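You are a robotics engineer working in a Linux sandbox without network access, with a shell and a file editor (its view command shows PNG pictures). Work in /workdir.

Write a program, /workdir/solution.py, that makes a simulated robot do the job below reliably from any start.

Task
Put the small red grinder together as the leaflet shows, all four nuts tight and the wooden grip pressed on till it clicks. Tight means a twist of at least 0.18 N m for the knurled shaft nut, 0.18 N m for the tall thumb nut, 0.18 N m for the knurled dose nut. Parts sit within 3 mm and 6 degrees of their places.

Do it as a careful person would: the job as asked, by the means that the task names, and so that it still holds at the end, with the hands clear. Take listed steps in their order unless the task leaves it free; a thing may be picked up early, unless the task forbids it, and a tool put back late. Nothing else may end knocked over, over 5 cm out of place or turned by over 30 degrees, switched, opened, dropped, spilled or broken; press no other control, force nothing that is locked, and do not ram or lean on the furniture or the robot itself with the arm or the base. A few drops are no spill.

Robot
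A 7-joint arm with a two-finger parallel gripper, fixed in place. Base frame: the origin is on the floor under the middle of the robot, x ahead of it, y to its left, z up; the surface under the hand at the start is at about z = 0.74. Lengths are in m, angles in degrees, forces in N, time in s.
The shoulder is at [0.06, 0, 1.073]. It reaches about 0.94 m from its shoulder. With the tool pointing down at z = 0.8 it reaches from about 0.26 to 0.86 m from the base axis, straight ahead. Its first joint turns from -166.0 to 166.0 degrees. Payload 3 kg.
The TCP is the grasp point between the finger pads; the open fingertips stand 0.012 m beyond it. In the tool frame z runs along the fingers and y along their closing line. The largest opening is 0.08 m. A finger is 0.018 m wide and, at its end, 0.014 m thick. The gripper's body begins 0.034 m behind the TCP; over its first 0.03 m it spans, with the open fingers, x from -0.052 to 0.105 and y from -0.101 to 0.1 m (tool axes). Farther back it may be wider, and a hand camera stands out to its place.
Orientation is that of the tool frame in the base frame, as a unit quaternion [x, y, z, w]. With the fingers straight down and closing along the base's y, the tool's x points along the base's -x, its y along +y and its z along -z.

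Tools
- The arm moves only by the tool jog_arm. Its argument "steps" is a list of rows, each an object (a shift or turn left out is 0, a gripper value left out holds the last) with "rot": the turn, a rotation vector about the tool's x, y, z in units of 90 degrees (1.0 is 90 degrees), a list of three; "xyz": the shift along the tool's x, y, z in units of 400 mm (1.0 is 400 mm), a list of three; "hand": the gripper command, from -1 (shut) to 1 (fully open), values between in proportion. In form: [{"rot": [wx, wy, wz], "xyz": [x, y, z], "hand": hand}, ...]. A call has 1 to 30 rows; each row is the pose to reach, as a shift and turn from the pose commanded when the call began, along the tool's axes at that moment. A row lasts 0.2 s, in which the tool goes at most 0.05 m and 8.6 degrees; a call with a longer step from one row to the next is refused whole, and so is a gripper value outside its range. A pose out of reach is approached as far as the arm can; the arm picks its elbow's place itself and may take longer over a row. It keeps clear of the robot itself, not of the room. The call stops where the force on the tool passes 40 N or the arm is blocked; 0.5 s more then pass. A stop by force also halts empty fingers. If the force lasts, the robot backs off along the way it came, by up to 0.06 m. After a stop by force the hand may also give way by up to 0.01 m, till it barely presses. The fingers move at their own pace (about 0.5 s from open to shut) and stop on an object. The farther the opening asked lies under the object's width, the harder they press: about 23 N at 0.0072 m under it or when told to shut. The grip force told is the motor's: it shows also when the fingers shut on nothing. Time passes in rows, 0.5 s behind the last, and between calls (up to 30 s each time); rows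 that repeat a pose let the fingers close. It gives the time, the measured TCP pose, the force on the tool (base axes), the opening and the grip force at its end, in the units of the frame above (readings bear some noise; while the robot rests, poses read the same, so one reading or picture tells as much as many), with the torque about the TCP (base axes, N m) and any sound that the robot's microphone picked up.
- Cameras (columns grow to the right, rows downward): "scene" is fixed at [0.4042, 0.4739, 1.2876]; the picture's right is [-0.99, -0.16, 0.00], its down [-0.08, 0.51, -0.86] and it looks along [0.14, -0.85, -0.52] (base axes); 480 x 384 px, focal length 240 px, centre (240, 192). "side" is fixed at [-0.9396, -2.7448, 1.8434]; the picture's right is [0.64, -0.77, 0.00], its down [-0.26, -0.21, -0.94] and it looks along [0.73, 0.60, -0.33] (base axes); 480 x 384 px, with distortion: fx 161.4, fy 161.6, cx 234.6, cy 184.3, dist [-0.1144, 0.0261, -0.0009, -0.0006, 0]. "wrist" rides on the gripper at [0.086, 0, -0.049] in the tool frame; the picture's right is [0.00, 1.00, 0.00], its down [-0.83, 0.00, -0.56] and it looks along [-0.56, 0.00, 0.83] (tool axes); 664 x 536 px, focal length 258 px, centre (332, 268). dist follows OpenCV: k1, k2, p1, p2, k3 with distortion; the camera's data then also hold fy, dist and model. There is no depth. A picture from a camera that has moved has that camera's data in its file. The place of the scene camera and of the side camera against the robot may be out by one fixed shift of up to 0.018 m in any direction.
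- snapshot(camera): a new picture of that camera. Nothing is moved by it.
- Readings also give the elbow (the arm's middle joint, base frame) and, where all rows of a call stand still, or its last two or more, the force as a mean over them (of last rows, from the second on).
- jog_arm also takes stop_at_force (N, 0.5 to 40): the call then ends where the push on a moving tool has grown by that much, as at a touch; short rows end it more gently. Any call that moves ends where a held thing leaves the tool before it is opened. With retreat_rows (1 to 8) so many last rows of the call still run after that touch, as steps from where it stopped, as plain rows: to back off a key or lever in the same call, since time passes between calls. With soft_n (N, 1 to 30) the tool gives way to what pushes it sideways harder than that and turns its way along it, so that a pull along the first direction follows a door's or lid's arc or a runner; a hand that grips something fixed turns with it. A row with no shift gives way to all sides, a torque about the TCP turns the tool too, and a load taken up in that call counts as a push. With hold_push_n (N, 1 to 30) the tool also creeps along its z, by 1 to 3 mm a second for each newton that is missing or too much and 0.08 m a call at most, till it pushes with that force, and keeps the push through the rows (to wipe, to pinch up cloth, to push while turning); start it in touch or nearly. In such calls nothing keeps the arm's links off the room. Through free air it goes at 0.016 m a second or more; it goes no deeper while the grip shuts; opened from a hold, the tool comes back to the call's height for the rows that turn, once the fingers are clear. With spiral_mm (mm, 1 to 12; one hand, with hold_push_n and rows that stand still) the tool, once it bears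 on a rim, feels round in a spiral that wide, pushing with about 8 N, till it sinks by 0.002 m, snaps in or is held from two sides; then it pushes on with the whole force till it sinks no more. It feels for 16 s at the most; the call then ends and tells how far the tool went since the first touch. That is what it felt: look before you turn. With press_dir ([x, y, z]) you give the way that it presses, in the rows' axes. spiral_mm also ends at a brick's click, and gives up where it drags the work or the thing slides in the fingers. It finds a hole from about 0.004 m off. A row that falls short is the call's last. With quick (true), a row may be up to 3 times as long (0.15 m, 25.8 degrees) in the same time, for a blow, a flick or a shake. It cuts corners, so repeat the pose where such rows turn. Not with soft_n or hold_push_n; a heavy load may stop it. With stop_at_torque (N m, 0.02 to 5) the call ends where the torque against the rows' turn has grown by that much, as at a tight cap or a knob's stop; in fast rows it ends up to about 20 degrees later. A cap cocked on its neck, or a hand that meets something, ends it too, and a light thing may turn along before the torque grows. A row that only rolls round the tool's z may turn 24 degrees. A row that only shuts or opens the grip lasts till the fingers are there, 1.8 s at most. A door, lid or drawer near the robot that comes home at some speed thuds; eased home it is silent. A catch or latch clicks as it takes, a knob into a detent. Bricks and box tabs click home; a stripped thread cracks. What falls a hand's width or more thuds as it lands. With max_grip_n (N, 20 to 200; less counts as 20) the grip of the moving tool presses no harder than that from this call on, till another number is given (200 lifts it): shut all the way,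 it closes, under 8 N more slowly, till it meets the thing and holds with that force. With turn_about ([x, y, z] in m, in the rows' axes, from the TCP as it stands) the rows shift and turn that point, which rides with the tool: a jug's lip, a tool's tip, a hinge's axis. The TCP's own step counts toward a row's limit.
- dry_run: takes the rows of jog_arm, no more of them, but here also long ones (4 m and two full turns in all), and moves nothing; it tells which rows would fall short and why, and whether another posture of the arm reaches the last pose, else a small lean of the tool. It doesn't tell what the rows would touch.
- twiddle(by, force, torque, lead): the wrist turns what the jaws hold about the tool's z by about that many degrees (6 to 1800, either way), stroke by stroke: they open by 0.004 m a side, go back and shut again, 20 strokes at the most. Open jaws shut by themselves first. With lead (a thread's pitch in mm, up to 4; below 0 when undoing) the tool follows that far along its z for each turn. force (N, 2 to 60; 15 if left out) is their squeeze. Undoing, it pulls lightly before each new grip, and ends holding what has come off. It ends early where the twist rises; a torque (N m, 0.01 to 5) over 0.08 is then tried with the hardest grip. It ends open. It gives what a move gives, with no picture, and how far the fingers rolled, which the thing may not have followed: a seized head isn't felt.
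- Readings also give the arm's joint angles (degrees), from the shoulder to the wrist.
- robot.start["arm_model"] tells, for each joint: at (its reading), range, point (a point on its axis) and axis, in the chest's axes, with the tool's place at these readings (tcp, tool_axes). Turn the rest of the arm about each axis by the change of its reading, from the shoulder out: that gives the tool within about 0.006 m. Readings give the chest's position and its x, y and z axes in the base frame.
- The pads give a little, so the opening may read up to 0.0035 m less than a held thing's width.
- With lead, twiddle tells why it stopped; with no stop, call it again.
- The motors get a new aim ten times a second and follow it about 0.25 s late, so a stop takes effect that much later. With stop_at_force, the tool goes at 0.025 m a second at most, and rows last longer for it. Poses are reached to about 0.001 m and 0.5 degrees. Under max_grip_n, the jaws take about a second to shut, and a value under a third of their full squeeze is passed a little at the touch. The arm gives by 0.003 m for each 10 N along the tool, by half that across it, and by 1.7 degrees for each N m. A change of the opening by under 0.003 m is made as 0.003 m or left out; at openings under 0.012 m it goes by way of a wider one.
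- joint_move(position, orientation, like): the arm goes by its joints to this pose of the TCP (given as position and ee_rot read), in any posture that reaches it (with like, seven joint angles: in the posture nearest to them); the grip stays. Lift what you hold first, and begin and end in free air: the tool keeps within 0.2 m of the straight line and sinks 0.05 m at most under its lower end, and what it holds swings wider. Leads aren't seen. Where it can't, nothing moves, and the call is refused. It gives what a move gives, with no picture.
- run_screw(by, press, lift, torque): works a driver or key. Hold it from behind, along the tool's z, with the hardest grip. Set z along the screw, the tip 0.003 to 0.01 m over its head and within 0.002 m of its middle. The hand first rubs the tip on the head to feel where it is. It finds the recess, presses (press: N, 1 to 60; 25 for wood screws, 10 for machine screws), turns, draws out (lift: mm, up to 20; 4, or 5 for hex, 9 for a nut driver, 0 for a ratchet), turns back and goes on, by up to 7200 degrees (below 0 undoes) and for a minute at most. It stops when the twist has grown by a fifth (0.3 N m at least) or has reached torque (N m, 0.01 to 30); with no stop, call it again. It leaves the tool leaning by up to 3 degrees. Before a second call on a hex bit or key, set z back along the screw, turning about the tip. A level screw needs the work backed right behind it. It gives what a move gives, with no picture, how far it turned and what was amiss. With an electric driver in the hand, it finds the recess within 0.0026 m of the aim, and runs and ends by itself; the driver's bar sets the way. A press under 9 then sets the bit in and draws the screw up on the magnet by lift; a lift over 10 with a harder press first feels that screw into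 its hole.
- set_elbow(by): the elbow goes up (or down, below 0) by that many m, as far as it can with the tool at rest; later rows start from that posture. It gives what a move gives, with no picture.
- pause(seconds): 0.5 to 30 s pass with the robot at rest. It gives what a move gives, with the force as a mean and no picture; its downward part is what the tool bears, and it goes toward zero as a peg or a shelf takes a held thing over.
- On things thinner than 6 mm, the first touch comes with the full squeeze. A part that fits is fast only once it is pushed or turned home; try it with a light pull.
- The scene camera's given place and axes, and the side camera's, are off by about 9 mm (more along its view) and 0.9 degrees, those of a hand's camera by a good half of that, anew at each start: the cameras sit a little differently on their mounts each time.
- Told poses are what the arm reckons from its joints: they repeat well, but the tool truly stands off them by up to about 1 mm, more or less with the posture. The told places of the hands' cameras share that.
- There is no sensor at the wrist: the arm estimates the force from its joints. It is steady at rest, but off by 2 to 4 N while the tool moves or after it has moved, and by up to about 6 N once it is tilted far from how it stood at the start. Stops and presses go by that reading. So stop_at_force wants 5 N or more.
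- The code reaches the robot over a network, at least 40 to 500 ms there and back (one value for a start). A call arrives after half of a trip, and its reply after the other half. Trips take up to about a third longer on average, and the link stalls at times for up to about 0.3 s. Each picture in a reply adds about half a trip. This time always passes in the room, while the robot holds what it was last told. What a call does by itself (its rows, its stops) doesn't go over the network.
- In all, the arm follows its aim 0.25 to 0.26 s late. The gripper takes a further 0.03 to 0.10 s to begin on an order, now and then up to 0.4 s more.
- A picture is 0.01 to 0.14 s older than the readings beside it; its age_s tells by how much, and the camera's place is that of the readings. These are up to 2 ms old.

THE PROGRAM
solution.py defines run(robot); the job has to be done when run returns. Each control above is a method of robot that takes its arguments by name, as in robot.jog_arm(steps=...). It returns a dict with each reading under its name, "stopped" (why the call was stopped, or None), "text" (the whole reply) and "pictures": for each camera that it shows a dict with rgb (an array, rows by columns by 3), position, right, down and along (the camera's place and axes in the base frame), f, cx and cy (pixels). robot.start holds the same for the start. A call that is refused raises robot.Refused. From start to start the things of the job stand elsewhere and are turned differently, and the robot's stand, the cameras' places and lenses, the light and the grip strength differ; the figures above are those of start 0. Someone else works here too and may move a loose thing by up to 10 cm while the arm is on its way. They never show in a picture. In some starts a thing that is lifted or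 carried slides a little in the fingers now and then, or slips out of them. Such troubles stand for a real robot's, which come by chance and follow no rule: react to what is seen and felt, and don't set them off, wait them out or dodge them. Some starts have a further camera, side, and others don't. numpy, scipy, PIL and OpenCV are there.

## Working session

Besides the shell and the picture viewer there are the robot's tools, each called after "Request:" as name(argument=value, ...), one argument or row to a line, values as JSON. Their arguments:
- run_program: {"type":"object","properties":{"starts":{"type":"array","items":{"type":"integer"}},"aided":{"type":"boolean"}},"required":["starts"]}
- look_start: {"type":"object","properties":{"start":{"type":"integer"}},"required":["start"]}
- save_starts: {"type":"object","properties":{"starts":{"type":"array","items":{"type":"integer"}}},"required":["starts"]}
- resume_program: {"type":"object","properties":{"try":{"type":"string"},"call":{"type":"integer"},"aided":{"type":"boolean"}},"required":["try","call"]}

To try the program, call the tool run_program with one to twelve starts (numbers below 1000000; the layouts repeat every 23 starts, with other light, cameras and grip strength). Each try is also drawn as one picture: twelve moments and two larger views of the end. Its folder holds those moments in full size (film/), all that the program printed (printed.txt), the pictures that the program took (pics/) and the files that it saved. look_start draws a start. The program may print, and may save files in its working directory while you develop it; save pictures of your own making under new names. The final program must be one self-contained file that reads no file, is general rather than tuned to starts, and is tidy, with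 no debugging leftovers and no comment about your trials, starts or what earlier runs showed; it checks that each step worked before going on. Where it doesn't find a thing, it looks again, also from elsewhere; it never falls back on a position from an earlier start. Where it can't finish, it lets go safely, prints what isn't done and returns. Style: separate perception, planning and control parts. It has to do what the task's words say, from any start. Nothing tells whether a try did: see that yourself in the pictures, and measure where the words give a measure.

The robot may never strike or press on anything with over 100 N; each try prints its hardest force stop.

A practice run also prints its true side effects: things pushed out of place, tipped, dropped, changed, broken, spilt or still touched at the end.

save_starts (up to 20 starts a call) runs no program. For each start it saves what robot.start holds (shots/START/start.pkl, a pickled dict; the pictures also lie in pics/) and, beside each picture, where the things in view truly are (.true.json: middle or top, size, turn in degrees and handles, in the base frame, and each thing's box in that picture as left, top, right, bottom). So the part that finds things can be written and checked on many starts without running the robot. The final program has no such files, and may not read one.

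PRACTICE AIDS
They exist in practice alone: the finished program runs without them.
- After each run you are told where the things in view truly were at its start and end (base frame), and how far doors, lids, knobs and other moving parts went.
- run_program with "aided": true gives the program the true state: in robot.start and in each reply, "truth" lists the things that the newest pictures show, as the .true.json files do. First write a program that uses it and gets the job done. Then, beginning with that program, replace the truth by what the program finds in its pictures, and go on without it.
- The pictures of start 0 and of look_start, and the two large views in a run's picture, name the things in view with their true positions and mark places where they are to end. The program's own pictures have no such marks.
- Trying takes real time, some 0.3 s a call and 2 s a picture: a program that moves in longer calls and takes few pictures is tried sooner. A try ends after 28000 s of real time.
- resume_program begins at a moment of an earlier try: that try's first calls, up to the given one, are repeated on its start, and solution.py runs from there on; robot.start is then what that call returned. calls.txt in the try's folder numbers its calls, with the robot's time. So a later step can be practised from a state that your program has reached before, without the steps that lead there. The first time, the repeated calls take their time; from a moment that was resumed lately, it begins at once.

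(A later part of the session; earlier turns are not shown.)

```bash
cd /workdir && wc -l src/*.py dev/* && ls runs
```

```text
   247 src/a_geometry.py
   248 src/b_kit.py
   213 src/c_view.py
   230 src/d_find.py
   156 src/d_know.py
    77 src/e_chain.py
   471 src/f_plan.py
   102 src/g_arm.py
   226 src/h_hand.py
   159 src/i_job.py
  1942 dev/_all.py
    41 dev/arm0.py
    47 dev/ba.py
    28 dev/base.py
    93 dev/body0.pkl
    12 dev/build.py
    72 dev/dims.py
    29 dev/e1.py
    35 dev/e2.py
    29 dev/e3.py
    41 dev/e4.py
    23 dev/fit_body.py
    12 dev/fit_fing.py
    22 dev/fit_fix.py
    29 dev/fit_parts.py
    12 dev/found0.pkl
     7 dev/found1.pkl
     9 dev/found10.pkl
     5 dev/found11.pkl
     6 dev/found2.pkl
     8 dev/found3.pkl
    12 dev/found4.pkl
    14 dev/found5.pkl
     9 dev/found6.pkl
    10 dev/found7.pkl
     9 dev/found8.pkl
     7 dev/found9.pkl
     4 dev/lg.sh
    37 dev/lib.py
    33 dev/refit.py
    12 dev/sheet.py
   102 dev/spy.py
    16 dev/t.py
    10 dev/t_body.py
     8 dev/t_chain.py
    25 dev/t_comp.py
    13 dev/t_false.py
    15 dev/t_find.py
    11 dev/t_map.py
    12 dev/t_ortho.py
    24 dev/t_plan.py
     8 dev/t_sheet.py
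    37 dev/tri.py
    11 dev/truth.py
  5070 total
002_start1
003_start0
004_start0
005_start0
006_start0
007_start0
007_start1
007_start10
007_start11
007_start2
007_start3
007_start4
007_start5
007_start6
007_start7
007_start8
007_start9
008_start11
009_start11
010_start11
011_start11
```

```bash
cd /workdir && cat src/a_geometry.py src/b_kit.py
```

```text
"""Assembles the small red grinder as its leaflet shows.

The file has four parts: geometry (frames, solids and the drawings of the kit), perception
(finding and measuring things with the wrist camera), planning (reach and clearance) and control
(moving the arm and fitting the parts).
"""
import copy
import functools
import itertools
from typing import NamedTuple

import cv2
import numpy as np
from scipy.spatial.transform import Rotation

MM = 0.001
DEG = np.pi / 180
X, Y, Z = np.eye(3)


# ======================================================================================
# Geometry
# ======================================================================================

def frame(position=(0, 0, 0), rotation=None):
    pose = np.eye(4)
    pose[:3, 3] = position
    if rotation is not None:
        pose[:3, :3] = rotation
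    return pose


def turn(vector):
    return cv2.Rodrigues(np.asarray(vector, float))[0]


def turn_vector(rotation):
    return Rotation.from_matrix(rotation[:3, :3]).as_rotvec()


def inverse(pose):
    return frame(-pose[:3, :3].T @ pose[:3, 3], pose[:3, :3].T)


def apply(pose, points):
    return np.asarray(points) @ pose[:3, :3].T + pose[:3, 3]


def shifted(pose, shift):
    return frame(pose[:3, 3] + shift, pose[:3, :3])


def nudged(pose, step):
    """The pose shifted by step[:3] and turned about its own origin by step[3:], in the parent's axes."""
    return frame(pose[:3, 3] + step[:3], turn(step[3:6]) @ pose[:3, :3])


def between(start, goal, shares):
    """Poses on the straight way from start (0) to goal (1)."""
    move = np.r_[goal[:3, 3] - start[:3, 3], turn_vector(goal @ inverse(start))]
    return np.array([nudged(start, share * move) for share in shares])


def apart(first, second):
    """The distance and the angle between two poses."""
    return np.linalg.norm(first[:3, 3] - second[:3, 3]), np.linalg.norm(turn_vector(inverse(first) @ second))


def unit(vectors):
    vectors = np.asarray(vectors, float)
    return vectors / (np.linalg.norm(vectors, axis=-1, keepdims=True) + 1e-12)


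def wrap(angle):
    return (angle + np.pi) % (2 * np.pi) - np.pi


def heading(vector):
    return float(np.arctan2(vector[1], vector[0]))


def level(angle):
    return np.array([np.cos(angle), np.sin(angle), 0.0])


def line_points(start, end, step):
    count = int(np.clip(np.linalg.norm(end - start) / step, 1, 40))
    share = (np.arange(count)[:, None] + 0.5) / count
    return start + share * (end - start), np.tile(unit(end - start), (count, 1))


class Round:
    """A cylinder, cone or tube along z, given in mm; radius and bore may be (bottom, top) pairs."""

    def __init__(self, z0, z1, radius, bore=0.0, at=(0, 0), gap=0.0, rims="bt"):
        self.z = np.array([z0, z1]) * MM
        self.radius = np.ones(2) * radius * MM
        self.bore = np.ones(2) * bore * MM
        self.at = np.array([at[0], at[1], 0.0]) * MM
        self.gap = gap * DEG
        self.rims = rims

    def circle(self, radius, z, step):
        count = int(np.clip(2 * np.pi * radius / step, 10, 90))
        angle = self.gap + (np.arange(count) + 0.5) * 2 * (np.pi - self.gap) / count
        cos, sin = np.cos(angle), np.sin(angle)
        return self.at + np.c_[radius * cos, radius * sin, 0 * cos + z], np.c_[-sin, cos, 0 * cos]

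    def outline(self, eye, step):
        """Points and directions of the edges that may show from the eye."""
        found = [self.circle(radii[end], self.z[end], step) for end in (0, 1) if "bt"[end] in self.rims
                 for radii in (self.radius, self.bore) if radii[end] > 0]
        eye = eye - self.at
        slope = (self.radius[1] - self.radius[0]) / (self.z[1] - self.z[0])
        cosine = (self.radius[0] + slope * (eye[2] - self.z[0])) / (np.hypot(eye[0], eye[1]) + 1e-9)
        if abs(cosine) < 0.95 and self.z[1] - self.z[0] > 2.5 * MM:
            for side in (-1, 1):
                angle = heading(eye) + side * np.arccos(cosine)
                if abs(wrap(angle)) >= self.gap:
                    ends = self.at + self.radius[:, None] * level(angle) + self.z[:, None] * Z
                    found.append(line_points(ends[0], ends[1], step))
        return found

    def distance(self, points):
        """About how far the points are outside the solid (below 0 inside)."""
        local = points - self.at
        rho = np.hypot(local[..., 0], local[..., 1])
        share = np.clip((local[..., 2] - self.z[0]) / (self.z[1] - self.z[0]), 0, 1)
        across = rho - (self.radius[0] + share * (self.radius[1] - self.radius[0]))
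        if self.bore.any():
            across = np.maximum(across, self.bore[0] + share * (self.bore[1] - self.bore[0]) - rho)
        if self.gap:
            across = np.maximum(across, rho * (self.gap - np.abs(np.arctan2(local[..., 1], local[..., 0]))))
        along = np.maximum(self.z[0] - local[..., 2], local[..., 2] - self.z[1])
        return np.where((across > 0) & (along > 0), np.hypot(across, along), np.maximum(across, along))

    def skin(self, step):
        """Points all over the surface."""
        corners = np.array([[self.bore[0], self.z[0]], [self.radius[0], self.z[0]],
                            [self.radius[1], self.z[1]], [self.bore[1], self.z[1]], [self.bore[0], self.z[0]]])
        rings = []
        for start, end in zip(corners, corners[1:]):
            for radius, z in np.linspace(start, end, int(np.linalg.norm(end - start) / step) + 2)[:-1]:
                angle = np.linspace(self.gap, 2 * np.pi - self.gap, int(2 * np.pi * radius / step) + 2)
                rings.append(np.c_[radius * np.cos(angle), radius * np.sin(angle), 0 * angle + z])
        return self.at + np.vstack(rings)

    def hull(self):
        angle = np.linspace(0, 2 * np.pi, 24, endpoint=False)
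        return self.at + np.vstack([np.c_[radius * np.cos(angle), radius * np.sin(angle), 0 * angle + z]
                                    for radius, z in zip(self.radius, self.z)])

    def bounds(self):
        reach = self.radius.max()
        return self.at + [-reach, -reach, self.z[0]], self.at + [reach, reach, self.z[1]]

    def hides(self, points, eye):
        enter, leave = box_crossing(points, eye, *self.bounds())
        hidden = np.zeros(len(points), bool)
        near = np.flatnonzero(enter < leave)
        if len(near):
            count = 40 if self.bore.any() else 12
            share = enter[near, None] + (leave - enter)[near, None] * np.linspace(0.02, 0.98, count)
            samples = points[near, None] + share[..., None] * (eye - points[near, None])
            hidden[near] = (self.distance(samples) < -0.15 * MM).any(axis=1)
        return hidden


class Block:
    """A box given in mm by its x, y and z spans, then turned by pitch degrees about y and yaw about z."""

    def __init__(self, xs, ys, zs, yaw=0.0, pitch=0.0, edges="xyz"):
        self.edges = edges
        self.low, self.high = np.sort(np.array([xs, ys, zs], float) * MM).T
        self.axes = turn(Z * yaw * DEG) @ turn(Y * pitch * DEG)

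    def outline(self, eye, step):
        found = []
        for axis in range(3):
            if "xyz"[axis] not in self.edges or self.high[axis] - self.low[axis] < 2.5 * MM:
                continue
            for first, second in itertools.product((self.low, self.high), repeat=2):
                start = self.low.copy()
                start[axis - 1], start[axis - 2] = first[axis - 1], second[axis - 2]
                end = start.copy()
                end[axis] = self.high[axis]
                found.append(line_points(self.axes @ start, self.axes @ end, step))
        return found

    def distance(self, points):
        local = points @ self.axes
        outside = np.maximum(self.low - local, local - self.high)
        return np.linalg.norm(np.maximum(outside, 0), axis=-1) + np.minimum(outside.max(axis=-1), 0)

    def skin(self, step):
        ticks = [np.linspace(low, high, int((high - low) / step) + 2) for low, high in zip(self.low, self.high)]
        faces = [np.meshgrid(*(tick[[0, -1]] if index == axis else tick for index, tick in enumerate(ticks)))
                 for axis in range(3)]
        return np.vstack([np.stack(face, axis=-1).reshape(-1, 3) for face in faces]) @ self.axes.T

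    def hull(self):
        return np.array(list(itertools.product(*zip(self.low, self.high)))) @ self.axes.T

    def bounds(self):
        return self.hull().min(axis=0), self.hull().max(axis=0)

    def hides(self, points, eye):
        enter, leave = box_crossing(points @ self.axes, eye @ self.axes,
                                    self.low + 0.15 * MM, self.high - 0.15 * MM)
        return enter < leave


def box_crossing(points, eye, low, high):
    """Where the lines from the points (0) to the eye (1) enter and leave a box."""
    way = eye - points + 1e-12
    first, second = (low - points) / way, (high - points) / way
    return np.maximum(np.minimum(first, second).max(axis=1), 0), np.minimum(np.maximum(first, second).min(axis=1), 1)


class Shape:
    """A thing made of solids."""

    def __init__(self, *solids):
        self.solids = solids
        lows, highs = zip(*(solid.bounds() for solid in solids))
        self.low, self.high = np.min(lows, axis=0), np.max(highs, axis=0)
        self.middle = (self.low + self.high) / 2
        self.span = float(np.linalg.norm(self.high - self.low)) / 2

    def hides(self, points, eye):
        hidden = np.zeros(len(points), bool)
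        near = np.flatnonzero(np.less(*box_crossing(points, eye, self.low, self.high)))
        for solid in self.solids if len(near) else ():
            hidden[near] |= solid.hides(points[near], eye)
        return hidden

    def outline(self, eye, step):
        points, ways = map(np.vstack, zip(*(edge for solid in self.solids for edge in solid.outline(eye, step))))
        seen = ~self.hides(points, eye)
        return points[seen], ways[seen]

    @functools.lru_cache(maxsize=None)
    def skin(self, step):
        return np.vstack([solid.skin(step) for solid in self.solids])

    def distance(self, points):
        return np.min([solid.distance(points) for solid in self.solids], axis=0)


# The grinder's frame has its origin on the table under the burr shaft, x toward the doser and y
# toward the lever. A part's frame has its origin in the middle of its foot, z up as it is fitted.

TABLE = 0.74
PITCH = 1.25 * MM
PAD_MIDDLE = 3.4 * MM
TOP_LOW, TOP_HIGH = np.array([-260, -605]) * MM, np.array([284, 605]) * MM

# Colours against the table's: the middle and the width of log green, log red/green and log blue/green.
TINTS = {
    "black": ((-1.5, 0.04, 0.02), (0.7, 0.15, 0.15)), "steel": ((0, 0, 0.01), (1.6, 0.11, 0.13)),
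    "brass": ((-0.3, 0.24, -0.78), (1.2, 0.18, 0.32)), "blue": ((-0.6, -0.35, 0.4), (1.2, 0.3, 0.3)),
    "red": ((-0.8, 1.05, -0.03), (1.2, 0.55, 0.25)), "wood": ((-0.1, 0.25, -0.34), (0.9, 0.14, 0.17)),
    "amber": ((-0.28, 0.34, -0.46), (0.8, 0.16, 0.2)), "pale blue": ((-0.1, -0.14, 0.07), (0.7, 0.09, 0.11))}


def lugs(inner, outer):
    """The two brackets by which a fixture is screwed to the table."""
    return [solid for side in (1, -1) for solid in (
        Block((-11.5, 11.5), (side * inner, side * outer), (0, 2.6)),
        Round(2.6, 6, 4, at=(0, side * (outer - 10)), rims="b"))]


def knob(foot, top, radius):
    return Round(foot, top - 3, radius, rims="b"), Round(top - 3, top, (radius, radius - 1.5), rims="t")


def finger_blocks(inner, outer):
    """The room that the fingers sweep between two openings."""
    return [Block((-width, width), (side * (inner / 2 / MM + near), side * (outer / 2 / MM + far)), span)
            for side in (1, -1) for width, near, far, span in
            ((9, 0, 14, (-6, 12)), (10.5, 7, 21, (-19, -4)), (11, 13, 27, (-34, -16)))]


HAND = Shape(Block((-22, 22), (-102, 102), (-34, -60)), Block((-31, 31), (-103, 103), (-55, -105)),
             Block((-52, -22), (-19, 19), (-34, -80)),
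             Block((24, 52), (-24, 24), (-121, -95), pitch=-34.5), Block((31, 92), (-24, 24), (-66, -100)),
             Round(-170, -105, 46), Block((-30, 30), (-92, 0), (-105, -152)))


class Hold:
    """A stretch of a thing that the fingers can pinch, in mm.

    The pads' middle goes to one of the heights, the lowest by choice, and the fingers stay above the floor.
    It may stop short of the axis by one of the backs. Places lie off the axis, on a wall; turns is the
    number of ways round the axis that are tried.
    """

    def __init__(self, width, span, heights, floor=-99, backs=(0,), places=((0, 0),), turns=36, cost=0.0):
        self.width = width * MM
        self.span = np.array(span) * MM
        self.heights = np.array(heights) * MM
        self.floor = floor * MM
        self.backs = np.array(backs) * MM
        self.places = np.array(places) * MM
        self.turns = turns
        self.cost = cost


def wall(radius):
    return (0, radius), (0, -radius)


class Kind:
    """A kind of thing on the table.

    It has a drawing, a colour, and looks the same so many times in a turn (folds; 0 if it is round).
    texture weighs a match by how busy its faces look. A thing that rolls may lie or stand on its head.
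    """

    def __init__(self, name, tint, folds, *solids, holds=(), rolls=False, reversible=False, texture=((0, 1), (1, 1))):
        self.name = name
        self.tint = tint
        self.folds = folds
        self.shape = Shape(*solids)
        self.holds = holds
        self.rolls = rolls
        self.reversible = reversible
        self.texture = texture

    def resting(self, tilt):
        """The pose on a level top at height 0, tipped by so many degrees, its middle over the origin."""
        rotation = turn(Y * tilt * DEG)
        middle = rotation @ (self.shape.middle * Z)
        return frame((-middle[0], 0, -(self.shape.skin(2 * MM) @ rotation[2]).min()), rotation)

    def settled(self, pose):
        """The pose in which it comes to rest on the table when it is let go at the given one."""
        spot = np.r_[apply(pose, self.shape.middle)[:2], TABLE]
        if pose[2, 2] > 0.9:
            return frame(spot, turn(Z * heading(pose[:3, 0]))) @ self.resting(0)
        return frame(spot, turn(Z * heading(pose[:3, 2]))) @ self.resting(90)


class Thing:
    """A thing on the table, as last seen."""

    def __init__(self, kind, pose, loose=False):
        self.kind = kind
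        self.loose = loose
        self.move(pose)

    def move(self, pose):
        self.pose = pose
        corners = apply(pose, np.vstack([solid.hull() for solid in self.shape.solids]))
        self.low, self.high = corners.min(axis=0), corners.max(axis=0)

    @property
    def shape(self):
        return self.kind.shape

    @property
    def middle(self):
        return apply(self.pose, self.shape.middle)

    @property
    def lying(self):
        return abs(self.pose[2, 2]) < 0.7

    def versions(self):
        """A copy of the thing, and if its ends are alike, one taken the other way up."""
        flipped = self.pose @ frame(self.shape.high[2] * Z, turn(Y * np.pi))
        return [Thing(self.kind, pose) for pose in [self.pose] + [flipped] * self.kind.reversible]

    def points(self):
        return apply(self.pose, self.shape.skin(self.shape.span / 2))


BODY = Kind(
    "grinder body", "red", 1,
    Block((-73, 198), (-73.7, 73.7), (0, 16)),
    Round(16, 133, 66, rims="b"), Round(133, 145, 66.8),
    Round(145, 160, 4.7, rims="b"), Round(160, 174, 3.9, rims="t"),
    *(Round(145, 189, 3.8, at=(0, side * 54)) for side in (1, -1)),
    Block((62.2, 70.2), (-14.3, 14.3), (100, 176.4)), Block((31.5, 62.2), (-10.7, 10.7), (145, 162.5)),
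    Round(86, 100, 48, at=(112, 0), rims="b"), Round(100, 108, 48, bore=45.3, at=(112, 0), rims="t"),
    Round(100, 157, 4, at=(112, 0)),
    Block((103.4, 120.6), (40, 100), (85, 90)), Round(90, 102, 2.8, at=(112, 90)),
    *(Block((72, 180), (side * 51.2, side * 60.2), (16, 24), edges="x") for side in (1, -1)),
    Block((70, 76), (-60, 60), (16, 24), edges=""),
    *(Block((180, 198), (side * 52, side * 66), (16, 24), edges="") for side in (1, -1)),
    *lugs(74, 97))
EASEL = Kind("easel", "steel", 1,
             Block((-190, 0), (-209, 209), (0, 3)), Block((-3, 0), (-209, 209), (0, 305), pitch=-30),
             *(Block((-174, -171), (side * 122, side * 127), (-55, 163), pitch=17, edges="") for side in (1, -1)))
NEXT_TABLE = Kind("things on the next table", "wood", 1, Block((-300, 300), (-790, -680), (0, 100)))
RACK = Kind("rack", "wood", 2, Block((-19.5, 19.5), (-105, 105), (0, 10.3)), *lugs(105, 127),
            *(Round(10.3, 20, 3, at=(0, 55 * place), rims="") for place in (-1.5, -0.5, 0.5, 1.5)))
STAND = Kind("ring stand", "wood", 2, Round(0, 16, 36, bore=22), *lugs(35, 56))
CARRIER = Kind("burr carrier", "steel", 3, Round(0, 8, 25.5), Round(8, 15, 12, bore=4.8),
               *(Block((25, 28.5), (-2, 2), (0, 8), yaw=30 + 120 * lug) for lug in range(3)),
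               holds=[Hold(24, (8, 15), [17], floor=8), Hold(51, (0, 8), [9], floor=0, cost=0.5)],
               texture=((0.5, 0.75), (1.15, 0.5)))
RING = Kind("burr ring", "steel", 0, Round(0, 9, 25, bore=12.8),
            holds=[Hold(50, (0, 9), [9, 12.5], floor=0)], texture=((0.45, 0.65), (0.4, 1.4)))
SHAFT_NUT = Kind("shaft nut", "brass", 0, Round(0, 14, 15, bore=4.1), holds=[Hold(30, (0, 14), [10, 16], floor=0)])
SPRING = Kind("spring", "blue", 0, Round(1.2, 20.8, 6.5, bore=4.8), Block((5, 6), (-0.5, 0.5), (0, 22), edges=""),
              rolls=True, reversible=True, holds=[Hold(14, (0, 22), [12, 17, 22], backs=(0, 4, 6, 8))])
HOUSING = Kind("burr housing", "brass", 1, Round(0, 34, 35.9), Round(34, 50, 27, bore=22.7),
               *(Block((-10, 10), (side * 34, side * 64), (21.5, 25.8)) for side in (1, -1)),
               *(Round(25.8, 25.85, 4.4, at=(0, side * 54), rims="t") for side in (1, -1)),
               holds=[Hold(54, (34, 50), [44, 50], floor=34)])
THUMB_NUT = Kind("thumb nut", "black", 0, Round(0, 24, 8), Round(24, 38, 13), rolls=True,
                 holds=[Hold(26, (24, 38), [31, 36], backs=(0, 3)), Hold(16, (0, 24), [5, 10], backs=(0, 4), cost=1.5)])
STAR = Kind("doser star", "steel", 6, Round(0, 20, 11, bore=4.4),
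            *(Block((10, 37), (-1.5, 1.5), (0, 12), yaw=30 + 60 * vane) for vane in range(6)),
            holds=[Hold(22, (12, 20), [21.5], floor=12)])
PLATE = Kind("dose plate", "brass", 0, Round(0, 3, 29), Round(3, 14, 11, bore=4.4),
             holds=[Hold(22, (3, 14), [13, 17], floor=3)])
SWEEPER = Kind("sweeper", "steel", 2, Round(0, 12, 11, bore=4.4),
               *(Block((-2, 2), (side * 10, side * 34), (0, 7)) for side in (1, -1)),
               holds=[Hold(22, (0, 12), [10, 15], floor=0)])
DOSE_NUT = Kind("dose nut", "red", 0, Round(0, 18, 14, bore=4.1), holds=[Hold(28, (0, 18), [12, 19], floor=0)])
GLASS = Kind("doser glass", "pale blue", 1, Round(0, 78, 43, bore=40, gap=28),
             *(Block((40, 43), (-1, 1), (0, 78), yaw=side * 28) for side in (1, -1)),
             holds=[Hold(4, (0, 78), [68, 73], places=wall(41))])
GRIP = Kind("wooden grip", "wood", 0, Round(0, 13, 9.1, rims="b"), Round(13, 27.5, (9.1, 12.2), rims=""),
            Round(27.5, 33.7, (12.2, 11), rims="t"), Round(33.7, 36, (11, 4), rims=""), rolls=True,
            holds=[Hold(24, (22, 33), [27, 31], backs=(0, 3)), Hold(18, (0, 14), [1, 5], backs=(0, 4), cost=1.5)])
SMALL_LID = Kind("small lid", "steel", 0, Round(0, 6, 39, rims=""), Round(6, 9, 44), *knob(9, 30, 8),
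                 holds=[Hold(16, (9, 28), [20, 26, 30], floor=9)])
HOPPER = Kind("hopper", "amber", 0, Round(0, 10, 19, bore=14, rims=""), Round(10, 20, 22, bore=14, rims=""),
              Round(20, 61, (22, 55), bore=(18, 52.5), rims=""), Round(61, 98, 55, bore=52.5, rims="t"),
              holds=[Hold(3.3, (61, 98), [88, 93], places=wall(53.4))])
GUARD = Kind("finger guard", "black", 0, Round(0, 37, 20, rims=""), Round(37, 40, 30), *knob(40, 75, 7),
             holds=[Hold(14, (40, 73), [64, 71], floor=40)])
LARGE_LID = Kind("large lid", "black", 0, Round(0, 6, 51, rims=""), Round(6, 9, 56), *knob(9, 30, 8),
                 holds=[Hold(16, (9, 28), [20, 26, 30], floor=9)])
TRAY = Kind("grounds tray", "black", 2, Block((-56, 56), (-48, 48), (0, 2), edges=""),
            *(Block((-55, 55), (side * 47.5, side * 50), (0, 16), edges="x") for side in (1, -1)),
            *(Block((side * 55.5, side * 58), (-47, 47), (0, 16), edges="y") for side in (1, -1)),
            holds=[Hold(2.5, (2, 16), [12.5], floor=3, turns=2, cost=0.02 * (40 - abs(along)),
                        places=((along, 48.7), (along, -48.7))) for along in (-40, -25, 0, 25, 40)])


# All that is to be found besides the body and the easels, the easiest first.
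INVENTORY = (TRAY, LARGE_LID, HOPPER, GLASS, SMALL_LID, HOUSING, RACK, STAND, GUARD, PLATE, CARRIER, RING, STAR,
             SWEEPER, SHAFT_NUT, DOSE_NUT, THUMB_NUT, THUMB_NUT, GRIP, SPRING, SPRING)
SEE_THROUGH = GLASS, HOPPER


class Step:
    """One part of the leaflet, in mm in the grinder's frame.

    The part meets its shaft or socket `entry` above its seat and, left to itself, stops `proud` of it.
    finish names what takes it the rest of the way. It may be let go one of the drops too high.
    """

    def __init__(self, kind, seat, entry, proud=0, finish=None, yaw=0, drops=(0, 4, 8), short=0, way=()):
        self.kind = kind
        self.seat = frame(np.array(seat) * MM, turn(Z * yaw * DEG))
        self.entry = entry * MM
        self.offset = np.array([short, 0, proud]) * MM
        self.finish = finish
        self.drops = np.array(drops) * MM
        self.way = np.array(way) * MM

    def landing(self, body):
        return body @ shifted(self.seat, self.offset)

    def takes(self, pose, wanted):
        """Whether a pose is near enough to the wanted one. Till it is finished, a part may stand off more."""
        off = inverse(wanted) @ pose
        slack = 1 + bool(self.finish and abs(wanted[2, 3] - TABLE - self.seat[2, 3]) > MM)
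        angle = np.linalg.norm(turn_vector(off) * [1, 1, bool(self.kind.folds)])
        return np.linalg.norm(apply(off, self.kind.shape.middle) - self.kind.shape.middle) < 2.8 * MM * slack and angle < 5 * DEG * slack


STEPS = (
    Step(CARRIER, (0, 0, 145), 29),
    Step(RING, (0, 0, 153), 21),
    Step(SHAFT_NUT, (0, 0, 162), 12, proud=7, finish="screw", drops=(0,)),
    *(Step(SPRING, (0, side * 54, 145), 44, drops=(0, 6, 12, 18)) for side in (1, -1)),
    Step(HOUSING, (0, 0, 147), 27),
    *(Step(THUMB_NUT, (0, side * 54, 173), 16, proud=7, finish="screw", drops=(0,)) for side in (1, -1)),
    Step(STAR, (112, 0, 100), 57),
    Step(PLATE, (112, 0, 120), 37),
    Step(SWEEPER, (112, 0, 134), 23),
    Step(DOSE_NUT, (112, 0, 146), 11, proud=7, finish="screw", drops=(0,)),
    Step(GLASS, (112, 0, 100), 77, yaw=180),
    Step(GRIP, (112, 90, 90), 12, proud=4, finish="press", drops=(0,)),
    Step(SMALL_LID, (112, 0, 172), 6),
    Step(HOPPER, (0, 0, 184), 13),
    Step(GUARD, (0, 0, 205), 78, drops=(0, 4, 8, 14)),
    Step(LARGE_LID, (0, 0, 276), 6),
    Step(TRAY, (134, 0, 16), 8, finish="push", drops=(0,), short=34, way=((0, 0, 1.5), (58, 0, 1.5))))
```

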